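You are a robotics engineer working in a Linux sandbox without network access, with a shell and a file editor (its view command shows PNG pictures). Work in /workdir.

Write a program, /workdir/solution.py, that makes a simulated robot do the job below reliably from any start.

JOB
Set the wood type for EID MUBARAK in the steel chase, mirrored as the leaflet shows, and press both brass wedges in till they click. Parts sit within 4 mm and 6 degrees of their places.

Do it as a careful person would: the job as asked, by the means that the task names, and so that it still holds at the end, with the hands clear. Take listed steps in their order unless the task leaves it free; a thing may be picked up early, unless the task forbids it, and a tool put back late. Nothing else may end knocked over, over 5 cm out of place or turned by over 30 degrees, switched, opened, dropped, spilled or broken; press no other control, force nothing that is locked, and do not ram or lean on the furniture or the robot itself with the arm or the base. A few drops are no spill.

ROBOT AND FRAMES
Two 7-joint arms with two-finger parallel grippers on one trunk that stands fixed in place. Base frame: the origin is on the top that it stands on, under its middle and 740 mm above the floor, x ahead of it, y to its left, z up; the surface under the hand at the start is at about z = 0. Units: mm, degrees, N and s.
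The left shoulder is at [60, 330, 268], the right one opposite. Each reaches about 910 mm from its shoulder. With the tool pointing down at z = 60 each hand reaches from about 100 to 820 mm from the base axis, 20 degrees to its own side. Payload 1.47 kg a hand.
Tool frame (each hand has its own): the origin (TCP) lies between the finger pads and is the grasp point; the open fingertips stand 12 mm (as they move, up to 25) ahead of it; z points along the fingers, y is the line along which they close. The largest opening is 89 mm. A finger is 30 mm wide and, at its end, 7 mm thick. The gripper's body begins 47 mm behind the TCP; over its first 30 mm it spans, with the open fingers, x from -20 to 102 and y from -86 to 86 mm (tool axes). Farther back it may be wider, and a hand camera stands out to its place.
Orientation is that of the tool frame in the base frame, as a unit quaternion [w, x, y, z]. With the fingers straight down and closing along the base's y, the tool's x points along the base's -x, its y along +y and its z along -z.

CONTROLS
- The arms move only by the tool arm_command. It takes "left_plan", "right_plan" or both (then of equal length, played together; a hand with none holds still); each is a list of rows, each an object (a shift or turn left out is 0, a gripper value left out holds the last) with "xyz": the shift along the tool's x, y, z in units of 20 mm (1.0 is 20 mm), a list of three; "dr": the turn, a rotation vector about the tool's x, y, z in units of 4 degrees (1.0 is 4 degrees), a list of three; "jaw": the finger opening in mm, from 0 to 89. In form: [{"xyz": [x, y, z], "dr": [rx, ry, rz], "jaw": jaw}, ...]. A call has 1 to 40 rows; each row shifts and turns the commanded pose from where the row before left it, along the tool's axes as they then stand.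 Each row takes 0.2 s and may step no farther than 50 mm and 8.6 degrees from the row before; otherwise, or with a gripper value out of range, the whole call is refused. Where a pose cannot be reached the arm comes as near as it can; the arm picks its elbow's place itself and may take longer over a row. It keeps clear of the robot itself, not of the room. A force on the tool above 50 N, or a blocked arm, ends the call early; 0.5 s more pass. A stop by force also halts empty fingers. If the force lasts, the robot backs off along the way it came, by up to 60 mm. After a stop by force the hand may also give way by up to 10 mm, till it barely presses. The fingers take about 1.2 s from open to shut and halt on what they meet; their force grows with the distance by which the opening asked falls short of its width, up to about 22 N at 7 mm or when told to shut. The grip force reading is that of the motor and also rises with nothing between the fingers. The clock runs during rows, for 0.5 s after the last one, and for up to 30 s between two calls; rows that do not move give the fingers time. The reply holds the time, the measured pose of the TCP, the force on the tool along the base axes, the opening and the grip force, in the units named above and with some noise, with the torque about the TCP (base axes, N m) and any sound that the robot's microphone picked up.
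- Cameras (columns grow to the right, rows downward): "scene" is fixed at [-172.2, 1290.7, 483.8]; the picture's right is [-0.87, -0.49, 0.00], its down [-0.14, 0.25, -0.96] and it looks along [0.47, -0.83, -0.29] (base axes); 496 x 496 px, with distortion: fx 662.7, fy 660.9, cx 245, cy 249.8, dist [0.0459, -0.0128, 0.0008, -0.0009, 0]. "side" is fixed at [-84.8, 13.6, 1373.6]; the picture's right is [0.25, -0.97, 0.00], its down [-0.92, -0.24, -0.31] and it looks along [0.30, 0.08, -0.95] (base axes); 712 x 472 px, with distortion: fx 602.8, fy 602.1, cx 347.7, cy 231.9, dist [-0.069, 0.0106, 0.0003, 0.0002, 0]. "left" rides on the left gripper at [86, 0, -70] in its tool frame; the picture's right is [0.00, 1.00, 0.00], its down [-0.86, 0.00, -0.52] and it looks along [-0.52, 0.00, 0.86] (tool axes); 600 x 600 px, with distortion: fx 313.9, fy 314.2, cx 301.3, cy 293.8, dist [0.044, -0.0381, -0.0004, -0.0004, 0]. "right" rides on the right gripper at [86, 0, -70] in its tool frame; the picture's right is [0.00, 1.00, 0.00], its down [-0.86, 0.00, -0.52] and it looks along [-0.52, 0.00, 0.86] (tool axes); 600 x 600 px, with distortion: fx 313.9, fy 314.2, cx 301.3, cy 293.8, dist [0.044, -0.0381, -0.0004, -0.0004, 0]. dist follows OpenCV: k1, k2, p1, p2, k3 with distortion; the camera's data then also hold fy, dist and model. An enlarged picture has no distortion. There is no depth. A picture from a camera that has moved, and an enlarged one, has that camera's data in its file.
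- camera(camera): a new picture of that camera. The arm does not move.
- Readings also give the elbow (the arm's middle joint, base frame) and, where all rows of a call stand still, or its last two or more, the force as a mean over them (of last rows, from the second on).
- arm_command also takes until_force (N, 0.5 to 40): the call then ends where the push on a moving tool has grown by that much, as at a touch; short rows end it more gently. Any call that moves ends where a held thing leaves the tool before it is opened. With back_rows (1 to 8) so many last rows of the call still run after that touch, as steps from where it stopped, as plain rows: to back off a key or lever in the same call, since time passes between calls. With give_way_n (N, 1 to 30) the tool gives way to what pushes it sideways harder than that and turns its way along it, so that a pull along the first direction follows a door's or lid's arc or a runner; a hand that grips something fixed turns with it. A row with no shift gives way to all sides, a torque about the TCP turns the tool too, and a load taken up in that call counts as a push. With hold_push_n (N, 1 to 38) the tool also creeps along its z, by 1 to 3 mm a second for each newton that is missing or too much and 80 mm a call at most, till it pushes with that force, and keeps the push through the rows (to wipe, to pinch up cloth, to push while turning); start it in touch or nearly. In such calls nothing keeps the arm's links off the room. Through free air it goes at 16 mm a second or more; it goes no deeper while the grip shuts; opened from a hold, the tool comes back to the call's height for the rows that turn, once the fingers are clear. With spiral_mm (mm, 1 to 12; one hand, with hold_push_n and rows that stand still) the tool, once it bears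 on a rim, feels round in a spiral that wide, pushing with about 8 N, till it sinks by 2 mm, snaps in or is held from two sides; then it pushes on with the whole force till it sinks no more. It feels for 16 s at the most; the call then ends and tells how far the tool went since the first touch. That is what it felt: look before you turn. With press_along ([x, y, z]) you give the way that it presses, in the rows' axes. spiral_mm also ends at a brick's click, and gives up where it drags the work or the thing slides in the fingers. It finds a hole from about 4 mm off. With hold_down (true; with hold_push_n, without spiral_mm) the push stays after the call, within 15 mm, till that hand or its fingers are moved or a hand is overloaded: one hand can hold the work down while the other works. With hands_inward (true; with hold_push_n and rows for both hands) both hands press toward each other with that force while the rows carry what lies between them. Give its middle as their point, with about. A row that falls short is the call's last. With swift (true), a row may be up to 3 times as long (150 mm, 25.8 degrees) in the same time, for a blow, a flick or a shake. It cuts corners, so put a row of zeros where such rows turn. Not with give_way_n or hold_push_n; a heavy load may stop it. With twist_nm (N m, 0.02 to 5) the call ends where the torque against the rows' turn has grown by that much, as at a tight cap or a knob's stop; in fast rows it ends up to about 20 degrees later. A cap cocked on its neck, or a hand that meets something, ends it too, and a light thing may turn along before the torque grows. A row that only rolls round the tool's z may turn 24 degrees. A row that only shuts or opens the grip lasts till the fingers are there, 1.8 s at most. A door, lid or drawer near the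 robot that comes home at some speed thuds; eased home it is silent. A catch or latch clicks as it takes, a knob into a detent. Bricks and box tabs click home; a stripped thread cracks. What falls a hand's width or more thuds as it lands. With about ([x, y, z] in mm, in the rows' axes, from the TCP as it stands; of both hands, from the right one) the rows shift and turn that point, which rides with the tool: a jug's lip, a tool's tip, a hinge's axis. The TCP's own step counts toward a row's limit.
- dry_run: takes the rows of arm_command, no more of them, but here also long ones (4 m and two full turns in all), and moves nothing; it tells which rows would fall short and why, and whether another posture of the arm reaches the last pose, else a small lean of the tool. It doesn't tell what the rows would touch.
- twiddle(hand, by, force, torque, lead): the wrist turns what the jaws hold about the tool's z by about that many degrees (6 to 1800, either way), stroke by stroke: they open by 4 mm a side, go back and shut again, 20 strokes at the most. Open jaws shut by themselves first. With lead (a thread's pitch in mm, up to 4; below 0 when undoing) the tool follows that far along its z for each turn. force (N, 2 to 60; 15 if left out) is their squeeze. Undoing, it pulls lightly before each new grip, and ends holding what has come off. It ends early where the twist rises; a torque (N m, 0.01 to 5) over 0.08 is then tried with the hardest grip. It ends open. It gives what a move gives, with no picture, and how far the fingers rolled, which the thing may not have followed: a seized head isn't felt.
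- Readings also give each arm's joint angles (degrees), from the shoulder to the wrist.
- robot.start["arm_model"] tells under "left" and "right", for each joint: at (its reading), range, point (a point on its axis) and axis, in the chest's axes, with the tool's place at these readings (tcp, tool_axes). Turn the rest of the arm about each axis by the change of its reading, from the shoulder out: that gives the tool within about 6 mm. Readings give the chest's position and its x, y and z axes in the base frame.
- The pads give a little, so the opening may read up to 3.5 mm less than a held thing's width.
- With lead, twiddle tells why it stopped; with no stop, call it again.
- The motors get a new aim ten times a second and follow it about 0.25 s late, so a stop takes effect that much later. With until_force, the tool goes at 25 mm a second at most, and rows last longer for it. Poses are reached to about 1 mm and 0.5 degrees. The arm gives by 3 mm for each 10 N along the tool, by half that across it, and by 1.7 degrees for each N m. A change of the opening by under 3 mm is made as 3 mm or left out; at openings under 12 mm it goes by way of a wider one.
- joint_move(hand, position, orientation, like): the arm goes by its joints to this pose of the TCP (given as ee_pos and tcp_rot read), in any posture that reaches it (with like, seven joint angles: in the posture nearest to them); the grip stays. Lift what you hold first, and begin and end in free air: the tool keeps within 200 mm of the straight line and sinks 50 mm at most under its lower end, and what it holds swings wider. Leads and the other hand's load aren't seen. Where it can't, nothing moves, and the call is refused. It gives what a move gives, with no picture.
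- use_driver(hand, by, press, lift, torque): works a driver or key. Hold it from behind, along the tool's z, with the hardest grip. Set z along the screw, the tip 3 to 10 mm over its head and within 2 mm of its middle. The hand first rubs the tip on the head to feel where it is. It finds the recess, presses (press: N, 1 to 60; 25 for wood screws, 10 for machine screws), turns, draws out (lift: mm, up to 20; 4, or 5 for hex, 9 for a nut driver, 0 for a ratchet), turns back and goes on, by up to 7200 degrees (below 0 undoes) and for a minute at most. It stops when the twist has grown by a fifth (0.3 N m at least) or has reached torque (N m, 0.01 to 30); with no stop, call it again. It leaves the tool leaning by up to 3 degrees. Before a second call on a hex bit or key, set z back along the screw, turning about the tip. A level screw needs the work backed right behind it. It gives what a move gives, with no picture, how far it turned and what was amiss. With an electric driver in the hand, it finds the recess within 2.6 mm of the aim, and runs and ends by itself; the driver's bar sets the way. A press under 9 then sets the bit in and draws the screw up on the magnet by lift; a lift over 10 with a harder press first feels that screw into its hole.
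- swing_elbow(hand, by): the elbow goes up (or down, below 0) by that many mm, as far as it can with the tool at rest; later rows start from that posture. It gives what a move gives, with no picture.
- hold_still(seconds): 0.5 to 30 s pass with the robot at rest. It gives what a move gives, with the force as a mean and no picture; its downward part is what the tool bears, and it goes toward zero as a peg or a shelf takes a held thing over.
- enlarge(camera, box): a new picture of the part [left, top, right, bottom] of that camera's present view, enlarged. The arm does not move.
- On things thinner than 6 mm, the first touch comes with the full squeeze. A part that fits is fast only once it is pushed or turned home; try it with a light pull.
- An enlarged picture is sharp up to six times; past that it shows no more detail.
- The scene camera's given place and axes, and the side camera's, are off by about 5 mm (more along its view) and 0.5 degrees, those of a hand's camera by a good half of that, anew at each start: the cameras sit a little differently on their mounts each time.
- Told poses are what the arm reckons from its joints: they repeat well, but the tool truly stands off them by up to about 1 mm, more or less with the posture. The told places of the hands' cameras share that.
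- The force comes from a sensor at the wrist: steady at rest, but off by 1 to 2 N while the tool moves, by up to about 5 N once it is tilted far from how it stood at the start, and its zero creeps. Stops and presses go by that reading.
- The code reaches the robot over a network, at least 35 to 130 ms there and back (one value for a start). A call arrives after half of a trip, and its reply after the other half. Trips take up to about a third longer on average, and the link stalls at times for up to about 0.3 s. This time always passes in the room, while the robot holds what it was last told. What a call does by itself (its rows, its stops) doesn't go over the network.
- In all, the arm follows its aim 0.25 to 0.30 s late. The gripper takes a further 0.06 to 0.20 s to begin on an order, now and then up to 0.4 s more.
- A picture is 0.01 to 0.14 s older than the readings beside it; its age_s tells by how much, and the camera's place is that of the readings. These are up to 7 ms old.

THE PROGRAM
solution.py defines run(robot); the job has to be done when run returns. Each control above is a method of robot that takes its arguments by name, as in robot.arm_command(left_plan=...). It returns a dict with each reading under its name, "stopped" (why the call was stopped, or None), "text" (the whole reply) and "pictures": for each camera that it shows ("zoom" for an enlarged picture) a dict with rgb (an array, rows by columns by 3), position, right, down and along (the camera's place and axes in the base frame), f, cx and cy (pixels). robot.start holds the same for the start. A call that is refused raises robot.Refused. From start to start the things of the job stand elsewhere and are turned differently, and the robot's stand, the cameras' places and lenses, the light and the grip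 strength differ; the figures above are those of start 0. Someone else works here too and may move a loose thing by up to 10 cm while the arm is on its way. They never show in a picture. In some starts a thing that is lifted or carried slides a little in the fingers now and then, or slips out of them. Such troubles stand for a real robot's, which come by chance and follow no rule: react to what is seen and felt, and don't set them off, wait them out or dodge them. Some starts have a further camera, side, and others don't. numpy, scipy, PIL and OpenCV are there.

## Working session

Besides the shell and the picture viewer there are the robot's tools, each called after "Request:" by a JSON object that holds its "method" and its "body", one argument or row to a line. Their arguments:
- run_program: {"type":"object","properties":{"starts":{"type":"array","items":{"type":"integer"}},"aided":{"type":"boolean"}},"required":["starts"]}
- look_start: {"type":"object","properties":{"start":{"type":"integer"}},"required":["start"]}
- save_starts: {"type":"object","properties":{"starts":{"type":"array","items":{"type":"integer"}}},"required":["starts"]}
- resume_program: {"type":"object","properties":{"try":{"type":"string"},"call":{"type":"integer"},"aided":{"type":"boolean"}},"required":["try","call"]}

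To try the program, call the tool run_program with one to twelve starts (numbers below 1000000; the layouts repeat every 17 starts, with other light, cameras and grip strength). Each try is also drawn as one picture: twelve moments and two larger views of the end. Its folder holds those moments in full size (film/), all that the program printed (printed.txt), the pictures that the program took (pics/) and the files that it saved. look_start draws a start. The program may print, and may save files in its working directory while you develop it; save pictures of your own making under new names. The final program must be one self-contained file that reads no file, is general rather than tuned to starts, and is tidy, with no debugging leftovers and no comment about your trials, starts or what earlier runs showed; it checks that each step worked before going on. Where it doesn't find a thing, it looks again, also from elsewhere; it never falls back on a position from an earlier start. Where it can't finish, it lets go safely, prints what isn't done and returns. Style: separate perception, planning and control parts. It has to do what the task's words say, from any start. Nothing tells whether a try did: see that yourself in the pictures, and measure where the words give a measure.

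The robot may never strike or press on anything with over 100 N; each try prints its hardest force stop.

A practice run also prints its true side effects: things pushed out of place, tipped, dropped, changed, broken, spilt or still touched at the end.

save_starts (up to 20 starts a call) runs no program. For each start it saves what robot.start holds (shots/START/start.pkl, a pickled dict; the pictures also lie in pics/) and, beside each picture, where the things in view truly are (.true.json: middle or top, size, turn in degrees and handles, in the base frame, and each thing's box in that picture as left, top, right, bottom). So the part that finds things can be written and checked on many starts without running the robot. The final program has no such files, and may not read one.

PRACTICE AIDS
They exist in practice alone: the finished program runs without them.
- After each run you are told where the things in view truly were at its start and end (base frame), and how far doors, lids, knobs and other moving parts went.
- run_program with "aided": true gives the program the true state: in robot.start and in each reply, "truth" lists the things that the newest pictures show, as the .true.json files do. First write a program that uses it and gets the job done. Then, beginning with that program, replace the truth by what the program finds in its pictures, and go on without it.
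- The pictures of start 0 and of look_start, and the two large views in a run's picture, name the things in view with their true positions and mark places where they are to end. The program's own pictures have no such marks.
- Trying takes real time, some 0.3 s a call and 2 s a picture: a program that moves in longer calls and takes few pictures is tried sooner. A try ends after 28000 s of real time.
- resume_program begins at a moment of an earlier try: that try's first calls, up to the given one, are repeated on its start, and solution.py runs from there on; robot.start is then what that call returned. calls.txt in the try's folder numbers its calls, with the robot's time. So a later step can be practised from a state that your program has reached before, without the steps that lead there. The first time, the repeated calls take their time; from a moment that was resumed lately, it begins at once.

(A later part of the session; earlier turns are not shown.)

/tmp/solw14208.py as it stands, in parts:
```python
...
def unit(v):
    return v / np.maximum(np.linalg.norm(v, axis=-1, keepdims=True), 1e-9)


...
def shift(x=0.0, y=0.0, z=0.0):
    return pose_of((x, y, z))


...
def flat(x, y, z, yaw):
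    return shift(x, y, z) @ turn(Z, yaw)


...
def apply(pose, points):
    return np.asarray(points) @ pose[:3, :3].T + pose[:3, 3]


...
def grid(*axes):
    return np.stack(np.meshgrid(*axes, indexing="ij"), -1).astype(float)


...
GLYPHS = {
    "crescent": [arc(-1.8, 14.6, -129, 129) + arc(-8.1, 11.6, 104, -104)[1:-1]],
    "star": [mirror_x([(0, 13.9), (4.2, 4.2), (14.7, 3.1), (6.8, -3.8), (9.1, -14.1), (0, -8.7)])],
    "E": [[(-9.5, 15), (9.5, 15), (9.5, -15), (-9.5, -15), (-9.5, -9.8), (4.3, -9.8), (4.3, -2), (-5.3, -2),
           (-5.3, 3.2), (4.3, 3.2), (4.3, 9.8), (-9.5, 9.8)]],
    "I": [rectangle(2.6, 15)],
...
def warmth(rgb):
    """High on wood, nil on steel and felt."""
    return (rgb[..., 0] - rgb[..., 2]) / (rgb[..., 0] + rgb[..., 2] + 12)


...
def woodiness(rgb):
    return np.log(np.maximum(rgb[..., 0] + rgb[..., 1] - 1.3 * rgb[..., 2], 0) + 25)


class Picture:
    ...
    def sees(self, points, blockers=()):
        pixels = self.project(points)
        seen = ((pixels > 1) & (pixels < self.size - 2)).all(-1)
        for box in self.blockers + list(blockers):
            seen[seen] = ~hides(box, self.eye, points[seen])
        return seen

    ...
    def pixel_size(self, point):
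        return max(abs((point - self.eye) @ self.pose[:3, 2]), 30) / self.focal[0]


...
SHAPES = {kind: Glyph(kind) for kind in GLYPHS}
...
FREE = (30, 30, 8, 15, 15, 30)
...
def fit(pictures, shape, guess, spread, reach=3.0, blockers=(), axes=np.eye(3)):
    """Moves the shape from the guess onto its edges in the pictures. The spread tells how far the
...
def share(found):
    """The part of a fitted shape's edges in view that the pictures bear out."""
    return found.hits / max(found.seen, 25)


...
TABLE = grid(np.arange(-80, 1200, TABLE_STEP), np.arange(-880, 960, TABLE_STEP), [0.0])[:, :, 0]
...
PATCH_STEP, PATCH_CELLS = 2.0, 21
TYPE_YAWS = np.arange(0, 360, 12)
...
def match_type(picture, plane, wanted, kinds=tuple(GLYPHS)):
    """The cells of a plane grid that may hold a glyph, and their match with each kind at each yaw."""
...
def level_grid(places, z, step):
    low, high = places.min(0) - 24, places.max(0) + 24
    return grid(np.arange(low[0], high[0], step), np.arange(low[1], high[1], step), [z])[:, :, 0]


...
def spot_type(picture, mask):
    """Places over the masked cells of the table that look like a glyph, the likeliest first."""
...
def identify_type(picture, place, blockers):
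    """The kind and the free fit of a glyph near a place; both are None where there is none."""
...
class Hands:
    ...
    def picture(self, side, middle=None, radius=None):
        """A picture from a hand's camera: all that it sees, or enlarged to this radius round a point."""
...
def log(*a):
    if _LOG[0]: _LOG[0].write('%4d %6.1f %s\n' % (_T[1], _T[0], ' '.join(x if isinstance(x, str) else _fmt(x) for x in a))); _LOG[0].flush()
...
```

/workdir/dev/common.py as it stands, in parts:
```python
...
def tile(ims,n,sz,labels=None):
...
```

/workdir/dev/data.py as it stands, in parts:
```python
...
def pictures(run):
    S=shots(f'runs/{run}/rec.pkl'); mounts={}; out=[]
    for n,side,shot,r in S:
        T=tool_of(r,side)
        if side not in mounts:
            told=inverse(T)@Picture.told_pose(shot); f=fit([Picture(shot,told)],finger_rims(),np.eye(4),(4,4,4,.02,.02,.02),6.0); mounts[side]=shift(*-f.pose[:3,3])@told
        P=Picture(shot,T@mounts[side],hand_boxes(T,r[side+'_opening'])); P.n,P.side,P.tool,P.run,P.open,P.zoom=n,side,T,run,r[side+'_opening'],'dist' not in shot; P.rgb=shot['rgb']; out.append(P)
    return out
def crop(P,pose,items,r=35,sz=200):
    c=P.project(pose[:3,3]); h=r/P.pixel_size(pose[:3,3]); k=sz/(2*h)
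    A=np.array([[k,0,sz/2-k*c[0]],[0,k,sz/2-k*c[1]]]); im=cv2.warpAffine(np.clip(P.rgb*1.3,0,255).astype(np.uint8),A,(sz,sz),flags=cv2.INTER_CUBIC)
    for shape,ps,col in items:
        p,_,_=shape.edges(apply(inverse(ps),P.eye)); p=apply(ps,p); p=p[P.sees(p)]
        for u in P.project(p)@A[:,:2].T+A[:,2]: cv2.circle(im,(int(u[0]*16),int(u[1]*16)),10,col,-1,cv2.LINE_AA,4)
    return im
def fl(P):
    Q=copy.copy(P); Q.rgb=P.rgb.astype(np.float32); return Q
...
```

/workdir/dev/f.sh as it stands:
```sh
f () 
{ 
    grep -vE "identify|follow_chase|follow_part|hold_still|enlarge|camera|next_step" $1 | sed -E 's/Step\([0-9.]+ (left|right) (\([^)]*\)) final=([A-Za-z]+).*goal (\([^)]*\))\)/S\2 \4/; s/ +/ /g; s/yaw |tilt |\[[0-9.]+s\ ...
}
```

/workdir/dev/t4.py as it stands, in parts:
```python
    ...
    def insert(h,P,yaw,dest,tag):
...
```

```bash
cd /workdir && cat src/11_finding.py
```

```text
# ---- Finding the large things ----

TABLE_STEP = 8.0
TABLE = grid(np.arange(-80, 1200, TABLE_STEP), np.arange(-880, 960, TABLE_STEP), [0.0])[:, :, 0]


def agreement(picture, measure, points, values, yaws, mask=True):
    """For each yaw and place on the table: how well a pattern of values at points agrees with the picture."""
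    rim = int(np.linalg.norm(points[:, :2], axis=1).max() / TABLE_STEP) + 2
    layers = {}
    for z in np.unique(points[:, 2]):
        level = TABLE + z * Z
        seen = (picture.sees(level) & mask).astype(np.float32)
        value = measure(picture.colours(level, TABLE_STEP * picture.focal[0] / 1500)) * seen
        layers[z] = np.pad([seen, value, value ** 2], ((0, 0), (rim, rim), (rim, rim)))
    rows, columns = TABLE.shape[:2]
    scores = []
    for yaw in yaws:
        cells = np.round(apply(turn(Z, yaw), points)[:, :2] / TABLE_STEP).astype(int) + rim
        sums = {value: np.zeros((3, rows, columns), np.float32) for value in np.unique(values)}
        for (i, j), z, value in zip(cells, points[:, 2], values):
            sums[value] += layers[z][:, i:i + rows, j:j + columns]
        count, total, squares = sum(sums.values())
        count = np.maximum(count, 1)
        product = sum(value * part[1] for value, part in sums.items())
        pattern = sum(value * part[0] for value, part in sums.items())
        scatter = np.maximum(squares / count - (total / count) ** 2, 0) + 1e-3
        scores.append((product - pattern * total / count) / np.sqrt(scatter))
    return np.array(scores) / (len(values) * values.std())


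def best_place(scores, yaws):
    k, i, j = np.unravel_index(scores.argmax(), scores.shape)
    return flat(*TABLE[i, j], yaws[k])


def leaflet_pattern(spacing):
    width, height = LEAFLET_SIZE
    columns, rows = np.arange(6 - width / 2, width / 2, 1.3 * spacing), np.arange(14, height, spacing)
    across, up = grid(columns, rows).reshape(-1, 2).T
    values = np.zeros(len(up))
    for left, right, bottom, top, shade in LEAFLET_PRINT:
        values[(across > left) & (across < right) & (up > bottom) & (up < top)] = np.log(shade)
    lean = np.radians(LEAFLET_LEAN)
    return np.column_stack([across, up * np.sin(lean), up * np.cos(lean)]), values


def refine_leaflet(pictures, pose):
    """The leaflet's pose near a guess, and how well its print then matches in each picture, up to 1."""
    points, values = leaflet_pattern(8)

    def matches(candidate):
        placed = apply(candidate, points)
        shades = [(brightness(picture.colours(placed[None]))[0], picture.sees(placed)) for picture in pictures]
        return np.array([np.corrcoef(shade[seen], values[seen])[0, 1] * np.sqrt(seen.mean())
                         if seen.mean() > 0.2 else 0 for shade, seen in shades]).clip(0)

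    for size in (6, 6, 3, 3, 1.5):
        pose = max((pose @ flat(x, y, 0, yaw / 2.5) for x, y, yaw in grid(*[(0, -size, size)] * 3).reshape(-1, 3)),
                   key=lambda candidate: np.sum(matches(candidate) ** 2))
    return pose, matches(pose)


def find_leaflet(pictures):
    """The leaflet's pose, or None."""
    yaws = np.arange(-165, -14, 7.5)
    scores = sum(agreement(picture, brightness, *leaflet_pattern(23), yaws).clip(0) ** 2 for picture in pictures)
    for _ in range(3):
        guess = best_place(scores, yaws)
        pose, matches = refine_leaflet(pictures, guess)
        if matches.max() > 0.5 and np.sum(matches ** 2) > 0.42:
            return pose
        scores[:, np.linalg.norm(TABLE - guess[:3, 3], axis=-1) < 40] = 0
    return None


FIRM = 5.0


def is_chase(found):
    return found.hits > 70 and share(found) > 0.55 and found.weakest > 0.35


def find_chase(picture, mask, blockers=()):
    """The chase's pose, or None."""
    points = grid((-126, -112, -90, -45, 0, 45, 90, 112, 126), (-63, -28, 0, 28, 63), [12]).reshape(-1, 3)
    in_slot = np.any([(points[:, 1] == line.y) & (np.abs(points[:, 0]) < line.half_length) for line in LINES], 0)
    in_bed = (np.abs(points[:, :2]) < CHASE_BED).all(1) & ~in_slot
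    around = along_outline(rectangle(*CHASE_HALF[:2] + 14), 36)[0] + 12 * Z
    yaws = np.arange(0, 360, 6)
    scores = (agreement(picture, redness, points, in_bed * 1.0, yaws, mask).clip(0)
              * agreement(picture, woodiness, np.vstack([points, around]),
                          np.r_[np.zeros(len(points)), np.ones(len(around))], yaws, mask).clip(0))
    fits = []
    for _ in range(4):
        guess = best_place(scores, yaws)
        scores[:, np.linalg.norm(TABLE - guess[:3, 3], axis=-1) < 14] = 0
        fits += [fit([picture], SHAPES["chase"], guess @ turn(Z, yaw), NEAR_LEVEL, 12.0, blockers) for yaw in (0, 180)]
    best = max(fits, key=lambda found: found.hits * found.weakest)
    turned_round = fit([picture], SHAPES["chase"], best.pose @ turn(Z, 180), NEAR_LEVEL, 3.0, blockers)
    is_sure = is_chase(best) and best.firmness > FIRM and best.hits > max(280, turned_round.hits + 15)
    return best.pose if is_sure else None


def find_boards(pictures, mask):
    inside = grid(np.linspace(-120, 120, 6), (-58, 0, 58), [8]).reshape(-1, 3)
    around = along_outline(rectangle(*BOARD_HALF[:2] + 12), 45)[0] + 8 * Z
    yaws = np.arange(0, 180, 6)
    scores = sum(agreement(p, warmth, np.vstack([inside, around]), np.r_[np.zeros(len(inside)), np.ones(len(around))],
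                           yaws, mask).clip(0) ** 2 for p in pictures)
    boards = []
    while scores.max() > 0.5 and len(boards) < 2:
        found = fit(pictures, SHAPES["board"], best_place(scores, yaws), NEAR_LEVEL, 12.0)
        scores[:, box_distance(Box(found.pose, BOARD_HALF), TABLE) < 50] = 0
        if share(found) > 0.2:
            boards.append(found.pose)
    return boards


# ---- Finding the type and the wedges ----

PATCH_STEP, PATCH_CELLS = 2.0, 21
TYPE_YAWS = np.arange(0, 360, 12)


def type_templates():
    """For each kind and yaw: a block's face as weights that add up to nil, and the cells that it covers."""
    faces, covers, fine = [], [], 8
    for (kind, outlines), yaw in itertools.product(GLYPHS.items(), TYPE_YAWS):
        drawn = []
        for polygons in (outlines, [rectangle(max(HALF[kind][0], 8.0), 17.5)]):
            canvas = np.zeros((PATCH_CELLS * fine,) * 2, np.float32)
            turned = [np.array(polygon) @ turn(Z, yaw)[:2, :2].T for polygon in polygons]
            cv2.fillPoly(canvas, [np.int32((p[:, ::-1] / PATCH_STEP + PATCH_CELLS / 2) * fine) for p in turned], 1.0)
            drawn.append(cv2.resize(canvas, (PATCH_CELLS,) * 2, interpolation=cv2.INTER_AREA))
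        glyph, cover = cv2.GaussianBlur(drawn[0], (0, 0), 0.5).ravel(), drawn[1].ravel()
        centred = np.average(glyph, weights=cover) - glyph
        faces.append(cover * centred / np.sqrt(np.sum(cover * centred ** 2) * cover.sum()))
        covers.append(cover / cover.sum())
    return np.array(faces).T, np.array(covers).T


TYPE_FACES, TYPE_COVERS = type_templates()


def match_type(picture, plane, wanted, kinds=tuple(GLYPHS)):
    """The cells of a plane grid that may hold a glyph, and their match with each kind at each yaw."""
    blur = 0.4 * PATCH_STEP / picture.pixel_size(plane[wanted].mean(0))
    view = woodiness(picture.colours(plane, blur))
    view -= view.mean()
    busy = cv2.blur(view ** 2, (13, 13)) - cv2.blur(view, (13, 13)) ** 2 > 0.08 ** 2
    windows = np.lib.stride_tricks.sliding_window_view(np.pad(view, PATCH_CELLS // 2, "edge"), (PATCH_CELLS,) * 2)
    patches = windows[wanted & busy].reshape(-1, PATCH_CELLS ** 2)
    chosen = np.repeat([kind in kinds for kind in GLYPHS], len(TYPE_YAWS))
    faces, covers = TYPE_FACES[:, chosen], TYPE_COVERS[:, chosen]
    scatter = np.maximum(patches ** 2 @ covers - (patches @ covers) ** 2, 0) + 0.08 ** 2
    return plane[wanted & busy], (patches @ faces / np.sqrt(scatter)).reshape(-1, len(kinds), len(TYPE_YAWS))


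def level_grid(places, z, step):
    low, high = places.min(0) - 24, places.max(0) + 24
    return grid(np.arange(low[0], high[0], step), np.arange(low[1], high[1], step), [z])[:, :, 0]


def cells_of(places):
    return tuple(np.clip(np.round((places[..., k] - TABLE[0, 0, k]) / TABLE_STEP).astype(int), 0, TABLE.shape[k] - 1)
                 for k in (0, 1))


def spot_type(picture, mask):
    """Places over the masked cells of the table that look like a glyph, the likeliest first."""
    level = level_grid(TABLE[mask], 26.0, PATCH_STEP)
    places, matches = match_type(picture, level, mask[cells_of(level)])
    scores = (matches.max(2) - 0.08 * (np.array(list(GLYPHS)) == "I")).max(1, initial=0)
    spots = []
    while scores.size and scores.max() > 0.55:
        spots.append((float(scores.max()), places[scores.argmax()]))
        scores[np.linalg.norm(places - spots[-1][1], axis=1) < 21] = 0
    return spots


def spot_brass(picture, mask):
    """Places over the masked cells of the table that have the colour and size of a wedge."""
    level = level_grid(TABLE[mask], 11.0, 1.5)
    rgb, wanted = picture.colours(level, 0.8), mask[cells_of(level)]
    yellow = yellowness(rgb)
    brass = (yellow > np.percentile(yellow[wanted], 70) + 0.22) & (rgb[..., 1] > 0.6 * rgb[..., 0])
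    brass = cv2.morphologyEx((brass & picture.sees(level)).astype(np.uint8), cv2.MORPH_OPEN, np.ones((5, 5)))
    count, labels = cv2.connectedComponents(brass)
    blobs = [labels == k for k in range(1, count)]
    return sorted(((float(yellow[blob].mean()), level[blob].mean(0)) for blob in blobs
                   if 200 < blob.sum() * 1.5 ** 2 < 2500 and wanted[blob].mean() > 0.3), key=lambda spot: -spot[0])


# ---- Telling what a thing is and how it lies ----

def body(kind, pose):
    return Box(pose, HALF[kind])


def lowest(kind, pose):
    return (apply(pose, WEDGE_CORNERS) if kind == "wedge" else corners(body(kind, pose)))[:, 2].min()


def level(pose, axis):
    """The orientation that a pose takes when one of its axes is turned upward by the shortest way."""
    up = pose[:3, :3] @ axis
    hinge = unit(np.cross(up, Z))
    return turn(hinge, swing(hinge, up, Z)) @ pose_of(axes=pose[:3, :3])


def upper_axis(pose):
    k = np.abs(pose[2, :3]).argmax()
    return np.eye(3)[k] * np.sign(pose[2, k])


def at_height(kind, pose, eye, floor):
    """The pose, moved along the line of sight until the part's lowest corner is at this height."""
    ray = pose[:3, 3] - eye
    return shift(*ray * (floor - lowest(kind, pose)) / ray[2]) @ pose


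def settle(picture, kind, found, floors, blockers, shapes=SHAPES):
    """Of the ways in which a freely fitted part can rest, the one that the picture bears out best.
    Its error is raised where that way is an unusual one; the floors map heights to such a rise."""
    up = upper_axis(found.pose)
    face = apply(found.pose, up * HALF[kind])
    lying = shift(*face) @ level(found.pose, up) @ shift(*-up * HALF[kind])
    ray, options = face - picture.eye, []
    for floor, doubt in floors.items():
        guess = shift(*ray * (floor - lowest(kind, lying)) / ray[2]) @ lying
        resting = fit([picture], shapes[kind], guess, LEVEL, 2.0, blockers)
        options.append(resting._replace(error=resting.error + doubt))
        if angle_between(lying, found.pose) > 5:
            guess = at_height(kind, found.pose, picture.eye, floor)
            leaning = fit([picture], shapes[kind], guess, LEANING, 1.5, blockers)
            options.append(leaning._replace(error=1.2 * leaning.error + 0.02 + 0.02 * (floor > 0) + doubt
                                            + 0.02 * max(abs(lowest(kind, leaning.pose) - floor) - 1, 0)))
    return min(options, key=lambda option: option.error)


def star_upright(picture, pose, blockers):
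    """Of the five poses that look alike in a star's glyph, the one that fits its block."""
    centre = shift(0, -1.6, 0)
    poses = [pose @ centre @ turn(Z, 72 * k) @ inverse(centre) for k in range(5)]
    rims = [find_edges(picture, face_rim("star"), candidate, 1.5, blockers) for candidate in poses]
    return poses[np.argmax([np.sum(rim.weights * np.exp(-(rim.offsets / 0.6) ** 2)) for rim in rims])]


def stands_alone(picture, pose):
    """Whether a bar is of ink, with plain wood beside it and nothing like it beyond its ends: so the
    glyph I differs from the stem of another glyph and from a shadow."""
    colours = picture.colours(apply(pose, grid((-5.3, 0, 5.3), np.arange(-13, 14, 2), [10])[:, :, 0]))
    beyond = picture.colours(apply(pose, grid((-20, 20), (-1, 0, 1), [11.5])[:, :, 0][..., [1, 0, 2]])).mean(1)
    ink, sides = np.median(colours[1], 0), colours[[0, 2]]
    wood = np.percentile(woodiness(sides) - woodiness(ink), 15, axis=1) > 0.25
    warmer = np.median(warmth(sides), 1) - warmth(ink) > 0.08
    ends = np.linalg.norm(np.log((beyond + 10) / (ink + 10)), axis=1) > 0.2
    return (wood & warmer).any() and ends.all()


def shows_wood(picture, kind, pose, blockers):
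    """Whether the edges of a block's wood are where its glyph puts them."""
    return share(fit([picture], BARE_SHAPES[kind], pose, (2, 2, 2, 8, 8, 2), 2.0, blockers)) > 0.62


def identify_type(picture, place, blockers):
    """The kind and the free fit of a glyph near a place; both are None where there is none."""
    around = level_grid(place[None] + [[-16], [16]], 26.0, PATCH_STEP)
    places, matches = match_type(picture, around, np.linalg.norm(around - place, axis=-1) < 13)
    if not len(places):
        return None, None
    best, options = matches.max(0), []
    for _ in range(7):
        k, j = np.unravel_index(best.argmax(), best.shape)
        best[k, (j + np.arange(-2, 3)) % len(TYPE_YAWS)] = -1
        kind = list(GLYPHS)[k]
        if kind in ("star", "I"):
            best[k] = -1
        guess = flat(*places[matches[:, k, j].argmax()] - 11.5 * Z, TYPE_YAWS[j])
        options.append((kind, fit([picture], SHAPES[kind], guess, FREE, 4.0, blockers)))
    kind, found = max(options, key=lambda option: merit(option[1]))
    if share(found) < 0.85 or found.seen < 0.55 * len(SHAPES[kind].signs) or not -8 < lowest(kind, found.pose) < 32:
        return None, None
    if kind == "I" and not stands_alone(picture, found.pose):
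        return None, None
    return kind, found._replace(pose=star_upright(picture, found.pose, blockers)) if kind == "star" else found


def tumbled_guesses(picture, kind, places):
    """Poses near the places in which a block's glyph, tilted in any way, matches; the best first."""
    cells = grid(*[np.arange(-40, 40.1, PATCH_STEP)] * 2, [0])[:, :, 0]
    wanted = np.abs(cells).max(-1) <= 18
    slants = [np.eye(4)] + [turn(apply(turn(Z, heading), X), slant)
                            for slant, count in ((28, 6), (46, 10), (60, 14))
                            for heading in np.arange(count) * 360 / count]
    guesses = []
    for place, slant in itertools.product(places, slants):
        sight = unit(picture.eye - place)
        hinge = unit(np.cross(Z, sight))
        plane = shift(*place) @ turn(hinge, swing(hinge, Z, sight)) @ slant
        if plane[2, 2] > -0.3:
            middles, matches = match_type(picture, apply(plane, cells), wanted, [kind])
            if matches.max(initial=0) > 0.6:
                cell, _, k = np.unravel_index(matches.argmax(), matches.shape)
                face = pose_of(middles[cell], plane[:3, :3]) @ turn(Z, TYPE_YAWS[k]) @ shift(z=-HALF[kind][2])
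                guesses.append((matches.max(), face))
    return [pose for _, pose in sorted(guesses, key=lambda guess: -guess[0])]


def identify_tumbled(picture, kind, guess, floors, blockers):
    """The fit of a block that may lean or lie on its side, if both its glyph and its wood are there; else None."""
    guess = at_height(kind, guess, picture.eye, min(floors))
    found = fit([picture], SHAPES[kind], guess, (30, 30, 10, 20, 20, 30), 4.0, blockers)
    if share(found) < 0.75 or found.seen < 0.45 * len(SHAPES[kind].signs):
        return None
    centre = shift(0, -1.6, 0)
    alike = [found.pose @ centre @ turn(Z, 72 * k) @ inverse(centre) for k in range(5 if kind == "star" else 1)]
    found = max((fit([picture], SECOND_SHAPES[kind], pose, FREE, 3.0, blockers) for pose in alike), key=merit)
    found = settle(picture, kind, found, floors, blockers, SECOND_SHAPES)
    return found if share(found) > 0.75 else None


def bare_guesses(picture, kind, near):
    """Poses round a place in which the picture shows a bare wooden face of a block on top; the best first."""
    step, guesses = 1.25, []
    cells = grid(*[np.arange(-130, 131, step)] * 2, [0])[:, :, 0]
    for rest, yaw in itertools.product((turn(Y, 90), turn(X, 90), turn(X, 180)), range(0, 180, 10)):
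        half = np.abs(rest[:3, :3]) @ wood_of(kind).half
        plane = apply(flat(*near[:2], 6 + 2 * half[2], yaw), cells)
        rgb = picture.colours(plane, 0.5 / picture.pixel_size(near))
        shade, reach = np.log(rgb + 10), np.round(half[:2] / step).astype(int)
        sides, inside = [], 0
        for k in (0, 1):
            change = np.tanh(np.linalg.norm(np.roll(shade, 1, k) - np.roll(shade, -1, k), axis=-1) / 0.2)
            side = cv2.blur(change, np.roll((2 * reach[1 - k] - 1, 1), k).tolist())
            sides += [np.roll(side, way * reach[k], k) for way in (-1, 1)]
            inside += cv2.blur(change, (2 * reach[::-1] - 5).tolist())
        scores = np.mean(sides, 0) + np.min(sides, 0) - inside
        peaks = (scores == cv2.dilate(scores, np.ones((13, 13)))) & (scores > 0.4) & (warmth(rgb) > 0.06)
        peaks[peaks] = picture.sees(plane[peaks])
        guesses += [(score, flat(*place - half * Z, yaw) @ rest) for score, place in zip(scores[peaks], plane[peaks])]
    return [pose for _, pose in sorted(guesses, key=lambda guess: -guess[0])]


def like_poses(kind, pose):
    """The poses in which a block's wood fills about the same room as in this one."""
    wood = wood_of(kind)
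    turns = [axes for axes in Rotation.create_group("O").as_matrix()
             if np.abs(np.abs(axes) @ wood.half - wood.half).max() < 2.6]
    poses = [pose @ wood.pose @ pose_of(axes=axes) @ inverse(wood.pose) for axes in turns]
    return [shift(z=lowest(kind, pose) - lowest(kind, other)) @ other for other in poses]


def track(picture, kind, pose, floors, blockers, shapes):
    """The fit of a part that lies within some millimetres of a pose."""
    guesses = [pose, shift(*pose[:3, 3]) @ level(pose, upper_axis(pose))]
    guesses += [slide(picture, shapes[kind], guess, 8.0, blockers) for guess in guesses]
    fits = [fit([picture], shapes[kind], guess, (10, 10, 4, 8, 8, 10), reach, blockers)
            for guess, reach in zip(guesses, (5.0, 5.0, 2.0, 2.0))]
    free = max(fits, key=merit)
    resting = settle(picture, kind, free, floors, blockers, shapes)
    alike = distance(resting.pose, free.pose) < 6 and angle_between(resting.pose, free.pose) < 6
    return free._replace(pose=resting.pose) if alike and share(free) > share(resting) else resting


def fit_in_hand(picture, shapes, kind, guess, tool):
    spread = (2, 0.5, 1.5, 0.7, 5, 0.7) if kind == "wedge" else (5, 0.5, 3, 0.7, 8, 1.5)
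    fits = [fit([picture], shapes[kind], guess, spread, reach, axes=tool[:3, :3]) for reach in (2.5, 7.0)]
    return max(fits, key=merit)


def hangs_upside_down(picture, pose, tool):
    """Whether a held wedge fits the picture better with its tapered end the other way."""
    fits = [fit_in_hand(picture, SHAPES, "wedge", pose @ turn(Y, angle), tool) for angle in (0, 180)]
    return merit(fits[1]) > merit(fits[0])


def wedge_fits(picture, place, floors, blockers):
    """Fits of a wedge near a place, one for each way that it may rest, the best first."""
    ways = (turn(Y, -90), 360), (np.eye(4), 180), (turn(Y, 180), 180), (turn(X, 90), 360)
    outlines = [fit([picture], SECOND_SHAPES["wedge"], flat(*place, yaw) @ way, (30, 30, 5, 15, 15, 30), 6.0, blockers)
                for way, turns in ways for yaw in range(0, turns, 30)]
    guesses = [found.pose for found in distinct(outlines, 5)]
    aside = unit(np.cross(guesses[0][:3, 1], place - picture.eye))
    guesses += [shift(*offset * aside) @ guesses[0] @ turn(Y, angle)
                for offset in (0, 4, -4) for angle in (0, 90, 180, 270)]
    fits = [fit([picture], SHAPES["wedge"], guess, (30, 30, 3, 12, 12, 30), 3.0, blockers) for guess in guesses]
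    return distinct([settle(picture, "wedge", found, floors, blockers) for found in distinct(fits, 5)], 5)


def shows_set_wedge(picture, goal, blockers):
    """Whether a wedge stands in its slot at the goal. An empty slot has much the same edges,
    so its top has to be of brass, and nothing round it."""
    half = HALF["wedge"]
    found = max((fit([picture], SHAPES["wedge"], goal @ shift(0.5, 0, z), IN_SLOT, 3.0, blockers, goal[:3, :3])
                 for z in (-1, 2)), key=merit)
    local = grid(np.arange(-24, 25, 2), np.arange(-30, 31, 2), half[2:])[:, :, 0]
    plane = apply(found.pose, local)
    brass = brassiness(picture.colours(plane, 1.0)) * picture.sees(plane, blockers)
    top = np.percentile(brass[(np.abs(local) <= half - (2, 2, 0)).all(-1)], 15)
    beside = np.percentile(brass[~hides(Box(found.pose, half + 3), picture.eye, 2 * plane - picture.eye)], 98)
    return share(found) > 0.45 and top > max(0.35, beside + 0.1)


def distinct(fits, most):
    """The best fits of a wedge that point different ways."""
    chosen = []
    for found in sorted(fits, key=merit, reverse=True):
        if len(chosen) < most and all(found.pose[:3, 2] @ other.pose[:3, 2] < 0.9 for other in chosen):
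            chosen.append(found)
    return chosen


def shows_brass(picture, pose, blockers):
    """Whether a good part of a wedge's outline has brass inside it."""
    edges = find_edges(picture, SECOND_SHAPES["wedge"], pose, 3.0, blockers)
    return edges.weights.sum() > 0.3 * max(len(edges.weights), 25)


def is_clear_cut(fits):
    """Whether the best fit of a wedge leaves no doubt about its tapered end."""
    best = fits[0]
    return share(best) > 0.85 and all(merit(best) - merit(other) > 0.45 * best.seen for other in fits
                                      if other.pose[:3, 2] @ best.pose[:3, 2] < 0.7)
```

```bash
cd /workdir && source dev/f.sh; f runs/034_start116/log.txt 68 190 130 | grep -v "misfit\|joi \|travel" | cut -c1-160 | head -40; echo; f runs/034_start117/log.txt 340 366 170 | grep -v "misfit" | cut -c1-200; echo;  f runs/034_start120/log.txt 28 46 170 | grep -v "misfit" | cut -c1-200
```

```text
 68 90.1 . arm left n=3 [356.9, 153.3, 110.6] o=42.2 F [0.2, -0.2, 0.4] q [3, 0, 39, 138, -21, 62, -35] 
 70 91.3 < take_step E(357.7 152.2 17.6 -90.4 1.0) S(1, 30, 1) (357.6 153.0 16.9 -90.0 0.6)   
 70 91.3 < fill slot:E   
 70 91.3 > fill slot:I
 70 91.3 > find_parts I
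 70 91.3 > find fn None
 70 91.3 > search arr(160, 230) fn 330
 107 129.5 < search arr(160, 230) fn 330 => False  
 107 129.5 > search arr(160, 230) fn 250
 159 190.2 < search arr(160, 230) fn 250 => True  
 159 190.2 < find fn None => True  
 159 190.2 < find_parts I   
 159 190.2 > take_step I(394.8 -89.2 19.5 96.5 0.0) S(1, 0, 0) (358.1 171.4 16.7 -89.8 0.4)
 164 197.9 . arm left n=1 jaw=47.0 [396.1, -98.9, 118.0] o=46.6 F [-0.2, -0.4, 0.4] q [29, 23, 26, 108, -13, 52, -23] 
 165 201.4 . arm left n=3 [397.9, -97.9, 46.0] o=46.6 F [-0.2, -0.6, 0.8] q [31, 31, 23, 110, -17, 43, -20] 
 166 202.8 . arm left n=1 jaw=24.0 [398.0, -97.9, 46.2] o=34.0 F [-0.1, -0.6, 1.1] q [31, 31, 23, 110, -17, 43, -20] 
 167 203.9 . arm left n=2 [397.5, -97.0, 86.8] o=34.0 F [-0.2, -0.4, 0.3] q [29, 26, 25, 109, -14, 48, -22] 
 167 203.9 < pick I(397.2 -87.8 60.5 96.9 0.0) S(1, 0, 0) (358.1 171.4 16.7 -89.8 0.4)   
 169 209.1 . arm left n=22 [357.2, 185.0, 86.7] o=34.0 F [-0.1, -0.4, 0.9] q [18, -12, 9, 156, 2, 36, 115] 
 169 209.1 < carry left I(358.1 174.9 60.7 -89.8 0.4) (357.8 184.9 87.1 90.2 179.6) (357.8 184.9 43.1 90.2 179.6) => True  
 171 210.3 < follow_held pic I(357.2 174.0 61.1 -89.5 0.3) (357.1 185.0 87.5 90.2 179.6) => True  
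 172 213.8 . arm left n=13 [356.4, 184.8, 46.1] o=34.0 F [2.5, -0.2, 1.6] q [18, -4, 9, 158, 2, 26, 115] 
 172 213.8 < work_in S(1, 0, 0) (358.1 171.4 16.7 -89.8 0.4) 43.98 1.00   
 173 215.4 . arm left n=5 [356.3, 182.0, 45.4] o=34.0 F [3.2, 1.4, 0.5] q [18, -4, 9, 158, 1, 26, 116] 
 173 215.4 < lower I(356.0 169.6 17.6 -90.2 0.2) S(1, 0, 0) (358.1 171.4 16.7 -89.8 0.4) (356.2 185.1 44.0 89.4 179.8) => True  
 173 215.4 < put I(356.0 169.6 17.6 -90.2 0.2) S(1, 0, 0) (358.1 171.4 16.7 -89.8 0.4) => True  
 174 216.7 . arm left n=1 jaw=42.0 [355.9, 180.6, 45.2] o=42.2 F [-0.1, -0.6, 0.9] q [18, -4, 9, 157, 2, 27, 115] 
 175 217.9 . arm left n=3 [355.2, 180.9, 108.8] o=42.2 F [-0.3, -0.5, 0.7] q [18, -16, 9, 155, 4, 41, 114] 
 177 219.1 < take_step I(355.8 171.2 17.0 -90.0 0.2) S(1, 0, 0) (358.1 171.4 16.7 -89.8 0.4)   
 177 219.1 < fill slot:I   
 177 219.1 > fill slot:D
 177 219.1 > take_step D(444.7 284.2 11.5 136.3 0.0) S(1, 0, 1) (355.9 190.1 17.0 -90.0 0.2)
 182 225.1 . arm left n=1 jaw=47.0 [447.6, 279.6, 109.9] o=46.6 F [-0.5, -0.3, 0.5] q [23, -4, -16, 143, -2, 41, 145] 
 183 228.6 . arm left n=3 [447.9, 280.3, 38.4] o=46.6 F [0.0, -0.3, 1.1] q [23, 7, -15, 145, 4, 28, 141] 
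 184 230.8 . arm left n=1 jaw=24.0 [449.3, 280.3, 37.9] o=34.0 F [-0.2, -0.5, 1.1] q [23, 7, -15, 145, 4, 27, 141] 
 185 231.9 . arm left n=2 [449.1, 280.7, 86.7] o=34.0 F [-0.2, -0.7, 0.4] q [23, -1, -16, 144, -1, 37, 144] 
 185 231.9 < pick D(445.6 284.1 60.5 136.2 0.0) S(1, 0, 1) (355.9 190.1 17.0 -90.0 0.2)   
 187 238.5 . arm left n=29 [355.6, 197.7, 86.9] o=34.0 F [-0.1, -0.4, 0.5] q [47, -14, -24, 157, -10, 36, -59] 
 187 238.5 < carry left D(355.9 193.6 61.0 -90.0 0.2) (355.9 198.6 87.4 -90.0 179.8) (355.9 198.6 43.4 -90.0 179.8) => True  
 189 239.7 < follow_held pic D(356.0 192.6 62.1 -89.7 0.2) (355.7 197.8 87.0 -89.8 180.0) => True  

 341 517.9 < take_step K(268.8 175.5 15.5 2.6 0.2) S(1, 345, 0) (266.3 175.8 16.6 2.4 0.2)   
 341 517.9 < fill slot:K   
 341 517.9 > check list7
 342 520.4 . joi left n=0 [284.5, -120.7, 280.8] o=42.0 F [-2.3, -0.9, -1.4] q [85, -17, -16, 141, 96, 6, 88] 
 343 523.3 . joi left n=0 [354.3, 156.0, 137.1] o=42.0 F [-0.5, -0.1, 0.0] q [22, -11, 14, 144, -10, 55, 132] 
 343 523.3 < travel left [22.5, -11.3, 13.9, 143.9, -9.6, 55.3, 132.0] (354.7 155.4 137.3 90.0 166.9) => True  
 345 524.5 < check list7 => True  
 345 524.5 > fill slot:wedge
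 345 524.5 > take_step wedge(130.5 56.0 7.3 21.5 90.0) S(1, 30, 1) (160.0 80.0 10.5 -66.9 0.0)
 346 529.7 . joi left n=0 [160.5, -117.3, 318.3] o=42.0 F [-2.3, 0.6, 1.0] q [-6, 38, 74, 102, 28, 88, 37] 
 347 533.2 . joi left n=0 [201.7, 102.2, 63.8] o=42.0 F [-2.6, 0.3, 0.9] q [-67, 70, 73, 151, -25, 57, -103] 
 347 533.2 < travel left [-67.3, 69.6, 73.4, 151.4, -24.7, 56.7, -102.7] (201.2 102.0 64.0 -146.9 120.0) => True  
 351 536.0 . arm left n=1 jaw=47.0 [201.5, 102.0, 64.1] o=46.8 F [-2.8, 0.5, 0.9] q [-67, 70, 73, 151, -25, 57, -103] 
 352 539.5 . arm left n=3 [147.5, 66.6, 28.6] o=46.8 F [-2.6, 0.5, 1.1] q [-57, 70, 64, 157, -31, 41, -100] 
 353 540.8 . arm left n=1 jaw=24.0 [147.5, 66.6, 28.6] o=23.9 F [-2.6, 0.3, 1.1] q [-57, 71, 64, 156, -31, 42, -100] 
 353 540.8 < forget wedge(128.9 54.3 7.3 -158.3 90.0)   
 354 542.1 . arm left n=1 jaw=47.0 [147.5, 66.6, 28.6] o=46.8 F [-2.5, 0.4, 1.0] q [-57, 71, 64, 156, -31, 42, -100] 
 355 543.3 . arm left n=3 [200.2, 99.9, 64.9] o=46.8 F [-2.3, 0.6, 1.0] q [-67, 70, 74, 151, -25, 56, -102] 
 355 543.3 < pick wedge(128.9 54.3 7.3 -158.3 90.0) S(1, 30, 1) (160.0 80.0 10.5 -66.9 0.0) => missed  
 355 543.3 < take_step wedge(128.9 54.3 7.3 -158.3 90.0) S(1, 30, 1) (160.0 80.0 10.5 -66.9 0.0) => missed  
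 355 543.3 > find_parts wedge
 355 543.3 > look_round wedge [128.9, 54.3, 7.3] 6
 356 545.9 . joi left n=0 [328.3, -91.1, 284.8] o=46.8 F [-2.5, 0.1, 0.6] q [-40, 36, 96, 116, 4, 57, -118] 
 357 550.1 . joi left n=0 [153.4, 27.5, 133.5] o=46.8 F [-0.7, 0.3, 0.5] q [46, -12, 22, 144, 12, 62, 16] 
 357 550.1 < travel left [46.8, -11.7, 21.9, 143.5, 11.4, 61.7, 16.0] (153.2 27.4 133.0 -45.0 165.1) => True  
 359 551.4 < look_round wedge [128.9, 54.3, 7.3] 6 => True  
 359 551.4 < find_parts wedge   
 359 551.4 > take_step wedge(63.4 120.3 7.3 -60.1 90.0) S(1, 60, 0) (160.0 80.0 10.5 -27.7 0.0)
 360 557.7 . joi left n=0 [334.8, 137.9, 177.9] o=46.8 F [-1.1, 0.3, 0.5] q [15, -15, 17, 139, 9, 66, 16] 
 361 560.4 . joi left n=0 [118.9, 674.8, 326.1] o=46.8 F [-1.4, 0.3, 0.1] q [-78, -25, -2, 125, -1, 80, 16] 
 361 560.4 < travel left [-80.0, -25.0, 0.0, 125.0, 0.0, 80.0, 15.6] => True  
 362 562.6 . joi right n=0 [491.7, -314.6, 219.4] o=42.0 F [-1.3, -1.2, 0.8] q [-18, 3, 18, 113, 4, 76, 62] 
 363 565.7 . joi right n=0 [109.8, 148.9, 92.9] o=42.0 F [-2.1, -1.1, 1.5] q [55, 30, 23, 102, 10, 71, 40] 
 363 565.7 < travel right [55.6, 30.3, 22.7, 102.2, 10.2, 71.4, 40.2] (109.2 149.3 93.1 32.3 150.0) => True  

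 29 34.2 < search arr(160, 230) fn 370 list6 => False  
 29 34.2 > find fn
 29 34.2 < find fn => True  
 29 34.2 < survey   
 29 34.2 > fill slot:crescent
 29 34.2 > take_step crescent(457.5 -8.0 11.5 17.0 0.0) S(1, 0, 1) (355.6 42.2 14.7 -92.2 0.3)
 30 39.6 . joi left n=0 [459.1, -7.1, 109.6] o=88.7 F [-0.1, 0.4, -0.5] q [86, 27, -50, 113, 27, 52, 39] 
 30 39.6 < travel left [89.4, 29.0, -54.2, 113.0, 29.5, 52.9, 37.1] (457.5 -8.0 109.9 17.0 180.0) => True  
 34 43.9 . arm left n=1 jaw=47.0 [457.2, -7.7, 110.2] o=47.2 F [-0.3, 0.3, -0.3] q [86, 27, -50, 113, 26, 52, 39] 
 35 47.7 . arm left n=3 [458.9, -8.5, 45.1] o=47.5 F [0.1, 0.2, 0.8] q [82, 34, -45, 115, 34, 45, 34]  in row 3 (left hand): the force on the tool changed by as much as w
 36 49.0 . arm left n=3 [457.8, -8.8, 117.1] o=47.2 F [0.3, 0.0, -0.2] q [86, 26, -51, 113, 26, 52, 40] 
 36 49.0 < pick crescent(458.0 -8.5 11.6 17.1 0.0) S(1, 0, 1) (355.6 42.2 14.7 -92.2 0.3) => missed  
 36 49.0 < take_step crescent(458.0 -8.5 11.6 17.1 0.0) S(1, 0, 1) (355.6 42.2 14.7 -92.2 0.3) => missed  
 36 49.0 > take_step crescent(458.0 -8.5 11.6 17.1 0.0) S(1, 0, 1) (356.0 42.2 16.5 -92.5 0.1)
 37 50.1 . arm left n=1 [458.4, -8.5, 109.5] o=47.2 F [0.0, 0.1, 0.0] q [86, 27, -50, 113, 26, 52, 39] 
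 39 51.3 < forget crescent(458.0 -8.5 11.6 17.1 0.0)   
 39 51.3 < pick crescent(458.0 -8.5 11.6 17.1 0.0) S(1, 0, 1) (356.0 42.2 16.5 -92.5 0.1) => elsewhere  
 39 51.3 < take_step crescent(458.0 -8.5 11.6 17.1 0.0) S(1, 0, 1) (356.0 42.2 16.5 -92.5 0.1) => elsewhere  
 39 51.3 > take_step crescent(485.0 -48.7 11.6 16.1 0.0) S(1, 0, 0) (356.0 42.2 16.5 -92.5 0.1)
 40 55.0 . joi left n=0 [473.4, 394.6, 263.6] o=47.2 F [0.2, -0.1, 0.3] q [2, -8, -16, 120, 9, 73, 39] 
 41 57.6 . joi left n=0 [120.2, 674.8, 326.0] o=47.2 F [0.1, 0.1, -0.4] q [-78, -25, -2, 125, -1, 80, 40] 
 41 57.6 < travel left [-80.0, -25.0, 0.0, 125.0, 0.0, 80.0, 39.3] => True  
 42 58.9 . joi right n=0 [287.4, -656.7, 257.8] o=88.7 F [0.3, -0.1, 0.4] q [-63, -10, 13, 122, -10, 74, -137] 
 43 60.7 . joi right n=0 [484.4, -47.5, 110.3] o=88.7 F [-0.4, 0.6, 0.6] q [-24, 33, 64, 115, -37, 56, -137] 
 43 60.7 < travel right [-24.6, 33.2, 64.6, 115.2, -37.0, 55.3, -137.1] (485.0 -48.7 110.0 -163.9 180.0) => True  
```

```bash
cd /workdir && cat > /tmp/i.py <<'E'
import sys; sys.path.insert(0,'/workdir/dev')
from data import *
run,place,last=sys.argv[1],np.array(eval(sys.argv[2]),float),int(sys.argv[3]); yaw=float(sys.argv[4])
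ims=[];labs=[]
for P in pictures(run):
    if P.n>last: break
    if not P.sees(place[None])[0]: continue
    Q=fl(P); mask=np.linalg.norm((TABLE-place)[...,:2],axis=-1)<40
    sp=spot_type(Q,mask)
    f=fit([Q],SHAPES['I'],flat(*place,yaw),FREE,4.0)
    k,found=identify_type(Q,place+(0,0,26-place[2]),[])
    pose=f.pose; picture=Q
    colours = picture.colours(apply(pose, grid((-5.3, 0, 5.3), np.arange(-13, 14, 2), [10])[:, :, 0]))
    beyond = picture.colours(apply(pose, grid((-20, 20), (-1, 0, 1), [11.5])[:, :, 0][..., [1, 0, 2]])).mean(1)
    ink, sides = np.median(colours[1], 0), colours[[0, 2]]
    print(P.n,P.zoom,'px %.2f'%Q.pixel_size(place),'slant %.0f'%np.degrees(np.arccos(unit(Q.eye-place)[2])),'spots',[(round(s,2),p[:2].round()) for s,p in sp],'share %.2f'%share(f),f.seen,len(SHAPES['I'].signs),'id',k,
      'wood',np.percentile(woodiness(sides) - woodiness(ink), 15, axis=1).round(2),'warm',(np.median(warmth(sides), 1) - warmth(ink)).round(2),'ends',np.linalg.norm(np.log((beyond + 10) / (ink + 10)), axis=1).round(2))
    ims.append(crop(P,shift(*place),[],35,200)); labs.append(str(P.n))
wr('/tmp/a.png',tile(ims,min(len(ims),7),200,labs))
E
python3 /tmp/i.py 034_start116 396,-88,20 160 96
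```

```text
0 False px 0.74 slant 6 spots [(0.65, array([ 396., -100.])), (0.55, array([420., -96.]))] share 1.00 46 46 id None wood [0.88 0.9 ] warm [0.19 0.18] ends [0.52 0.46]
8 True px 0.29 slant 6 spots [(0.62, array([ 396., -100.]))] share 1.00 46 46 id None wood [1.04 1.06] warm [0.21 0.2 ] ends [0.76 0.45]
13 False px 1.24 slant 34 spots [(0.57, array([ 398., -100.])), (0.56, array([358., -92.]))] share 1.00 43 46 id None wood [0.82 0.95] warm [0.05 0.09] ends [0.96 1.31]
73 False px 0.92 slant 7 spots [(0.65, array([ 396., -100.]))] share 1.00 46 46 id None wood [0.8  0.75] warm [0.17 0.17] ends [0.35 0.14]
76 True px 0.29 slant 7 spots [(0.62, array([ 396., -100.]))] share 1.00 46 46 id None wood [0.98 0.97] warm [0.21 0.22] ends [0.31 0.21]
110 False px 0.67 slant 9 spots [(0.64, array([ 396., -100.]))] share 1.00 46 46 id None wood [0.79 0.75] warm [0.19 0.19] ends [0.37 0.17]
125 False px 0.85 slant 36 spots [(0.63, array([ 426., -104.])), (0.6, array([358., -96.]))] share 0.92 23 46 id None wood [-0.03  0.06] warm [0.02 0.12] ends [0.38 0.16]
157 False px 0.72 slant 34 spots [(0.61, array([ 386., -106.])), (0.6, array([ 414., -102.])), (0.56, array([ 364., -108.]))] share 1.00 43 46 id I wood [0.82 0.7 ] warm [0.22 0.18] ends [0.45 1.15]
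159 True px 0.29 slant 34 spots [(0.6, array([ 370., -106.])), (0.6, array([ 414., -102.])), (0.57, array([ 392., -112.]))] share 1.00 43 46 id I wood [0.94 0.95] warm [0.22 0.21] ends [0.47 1.22]
```

View /tmp/a.png

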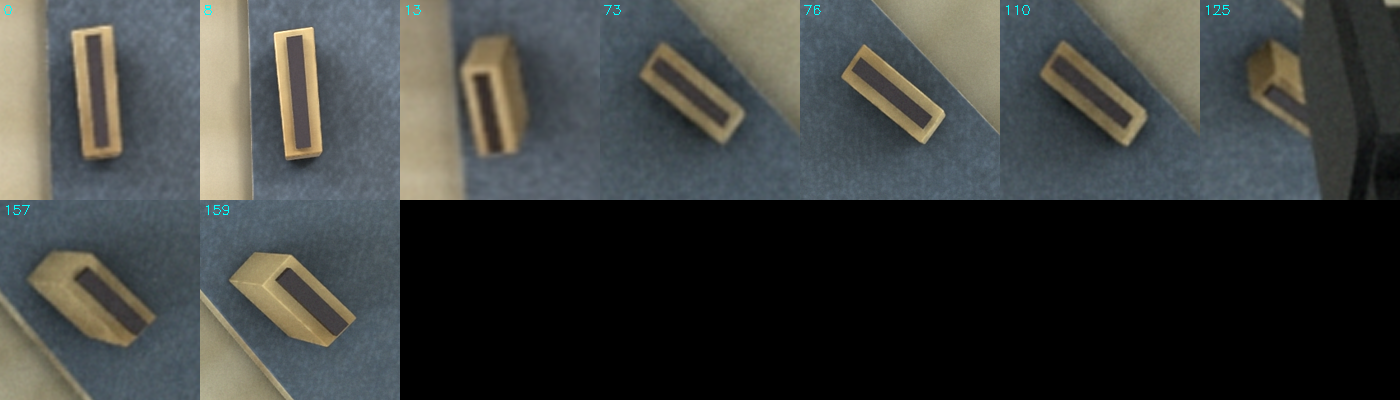

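```bash
cd /workdir && cat > /tmp/i2.py <<'E'
import sys; sys.path.insert(0,'/workdir/dev')
from data import *
run,place=sys.argv[1],np.array(eval(sys.argv[2]),float); ns=eval(sys.argv[3])
for P in pictures(run):
    if P.n not in ns: continue
    Q=fl(P); pl=place+(0,0,26-place[2])
    around = level_grid(pl[None] + [[-16], [16]], 26.0, PATCH_STEP)
    places, matches = match_type(Q, around, np.linalg.norm(around - pl, axis=-1) < 16)
    b=matches.max(0)
    print(P.n,{k:(round(float(b[i].max()),2),int(TYPE_YAWS[b[i].argmax()]),places[matches[:,i,b[i].argmax()].argmax()][:2].round().tolist()) for i,k in enumerate(GLYPHS)})
E
python3 /tmp/i2.py 034_start116 396,-88,20 "(8,76,159)"; ls dev
```

```text
8 {'crescent': (0.51, 312, [408.0, -92.0]), 'star': (0.46, 180, [396.0, -100.0]), 'E': (0.48, 0, [410.0, -88.0]), 'I': (0.7, 96, [396.0, -100.0]), 'D': (0.35, 156, [382.0, -92.0]), 'M': (0.43, 12, [408.0, -98.0]), 'U': (0.48, 96, [406.0, -88.0]), 'B': (0.41, 276, [396.0, -94.0]), 'A': (0.36, 252, [394.0, -96.0]), 'R': (0.41, 0, [392.0, -100.0]), 'K': (0.44, 48, [402.0, -102.0])}
76 {'crescent': (0.41, 144, [382.0, -86.0]), 'star': (0.44, 180, [398.0, -98.0]), 'E': (0.43, 180, [384.0, -88.0]), 'I': (0.7, 96, [396.0, -100.0]), 'D': (0.37, 12, [384.0, -90.0]), 'M': (0.4, 0, [386.0, -100.0]), 'U': (0.49, 288, [386.0, -90.0]), 'B': (0.41, 276, [398.0, -94.0]), 'A': (0.37, 252, [396.0, -94.0]), 'R': (0.42, 12, [396.0, -100.0]), 'K': (0.48, 48, [402.0, -102.0])}
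159 {'crescent': (0.51, 312, [408.0, -98.0]), 'star': (0.35, 192, [386.0, -78.0]), 'E': (0.5, 24, [410.0, -86.0]), 'I': (0.62, 96, [396.0, -88.0]), 'D': (0.44, 288, [394.0, -96.0]), 'M': (0.42, 108, [390.0, -92.0]), 'U': (0.46, 96, [396.0, -96.0]), 'B': (0.39, 96, [394.0, -84.0]), 'A': (0.36, 120, [390.0, -102.0]), 'R': (0.37, 84, [394.0, -84.0]), 'K': (0.41, 324, [394.0, -102.0])}
base.py
bundle.py
common.py
data.py
e1.py
e2.py
e3.py
e4.py
e5.py
e6.py
e7.py
e8.py
ed.py
f.sh
f1.py
f2.py
f3.py
f4.py
f5.py
f6.py
glyphs.pkl
glyphs.py
h1.py
h2.py
i1.py
inslot.py
j1.py
j2.py
j3.py
j4.py
jm.py
k1.py
k2.py
kin.py
leaf.py
leafs.pkl
leaftex.npy
lg.py
lg.sh
look.py
mc_moved.py
mk.py
mock.py
mont.py
p1.py
p2.py
p3.py
p4.py
p5.py
plan.py
qs.py
rec.py
replay.py
resume.py
slides.py
snap.py
st.py
sum.sh
t1.py
t2.py
t3.py
t4.py
w0.py
w1.py
w2.py
w3.py
w4.py
w5.py
w6.py
wrap.py
```

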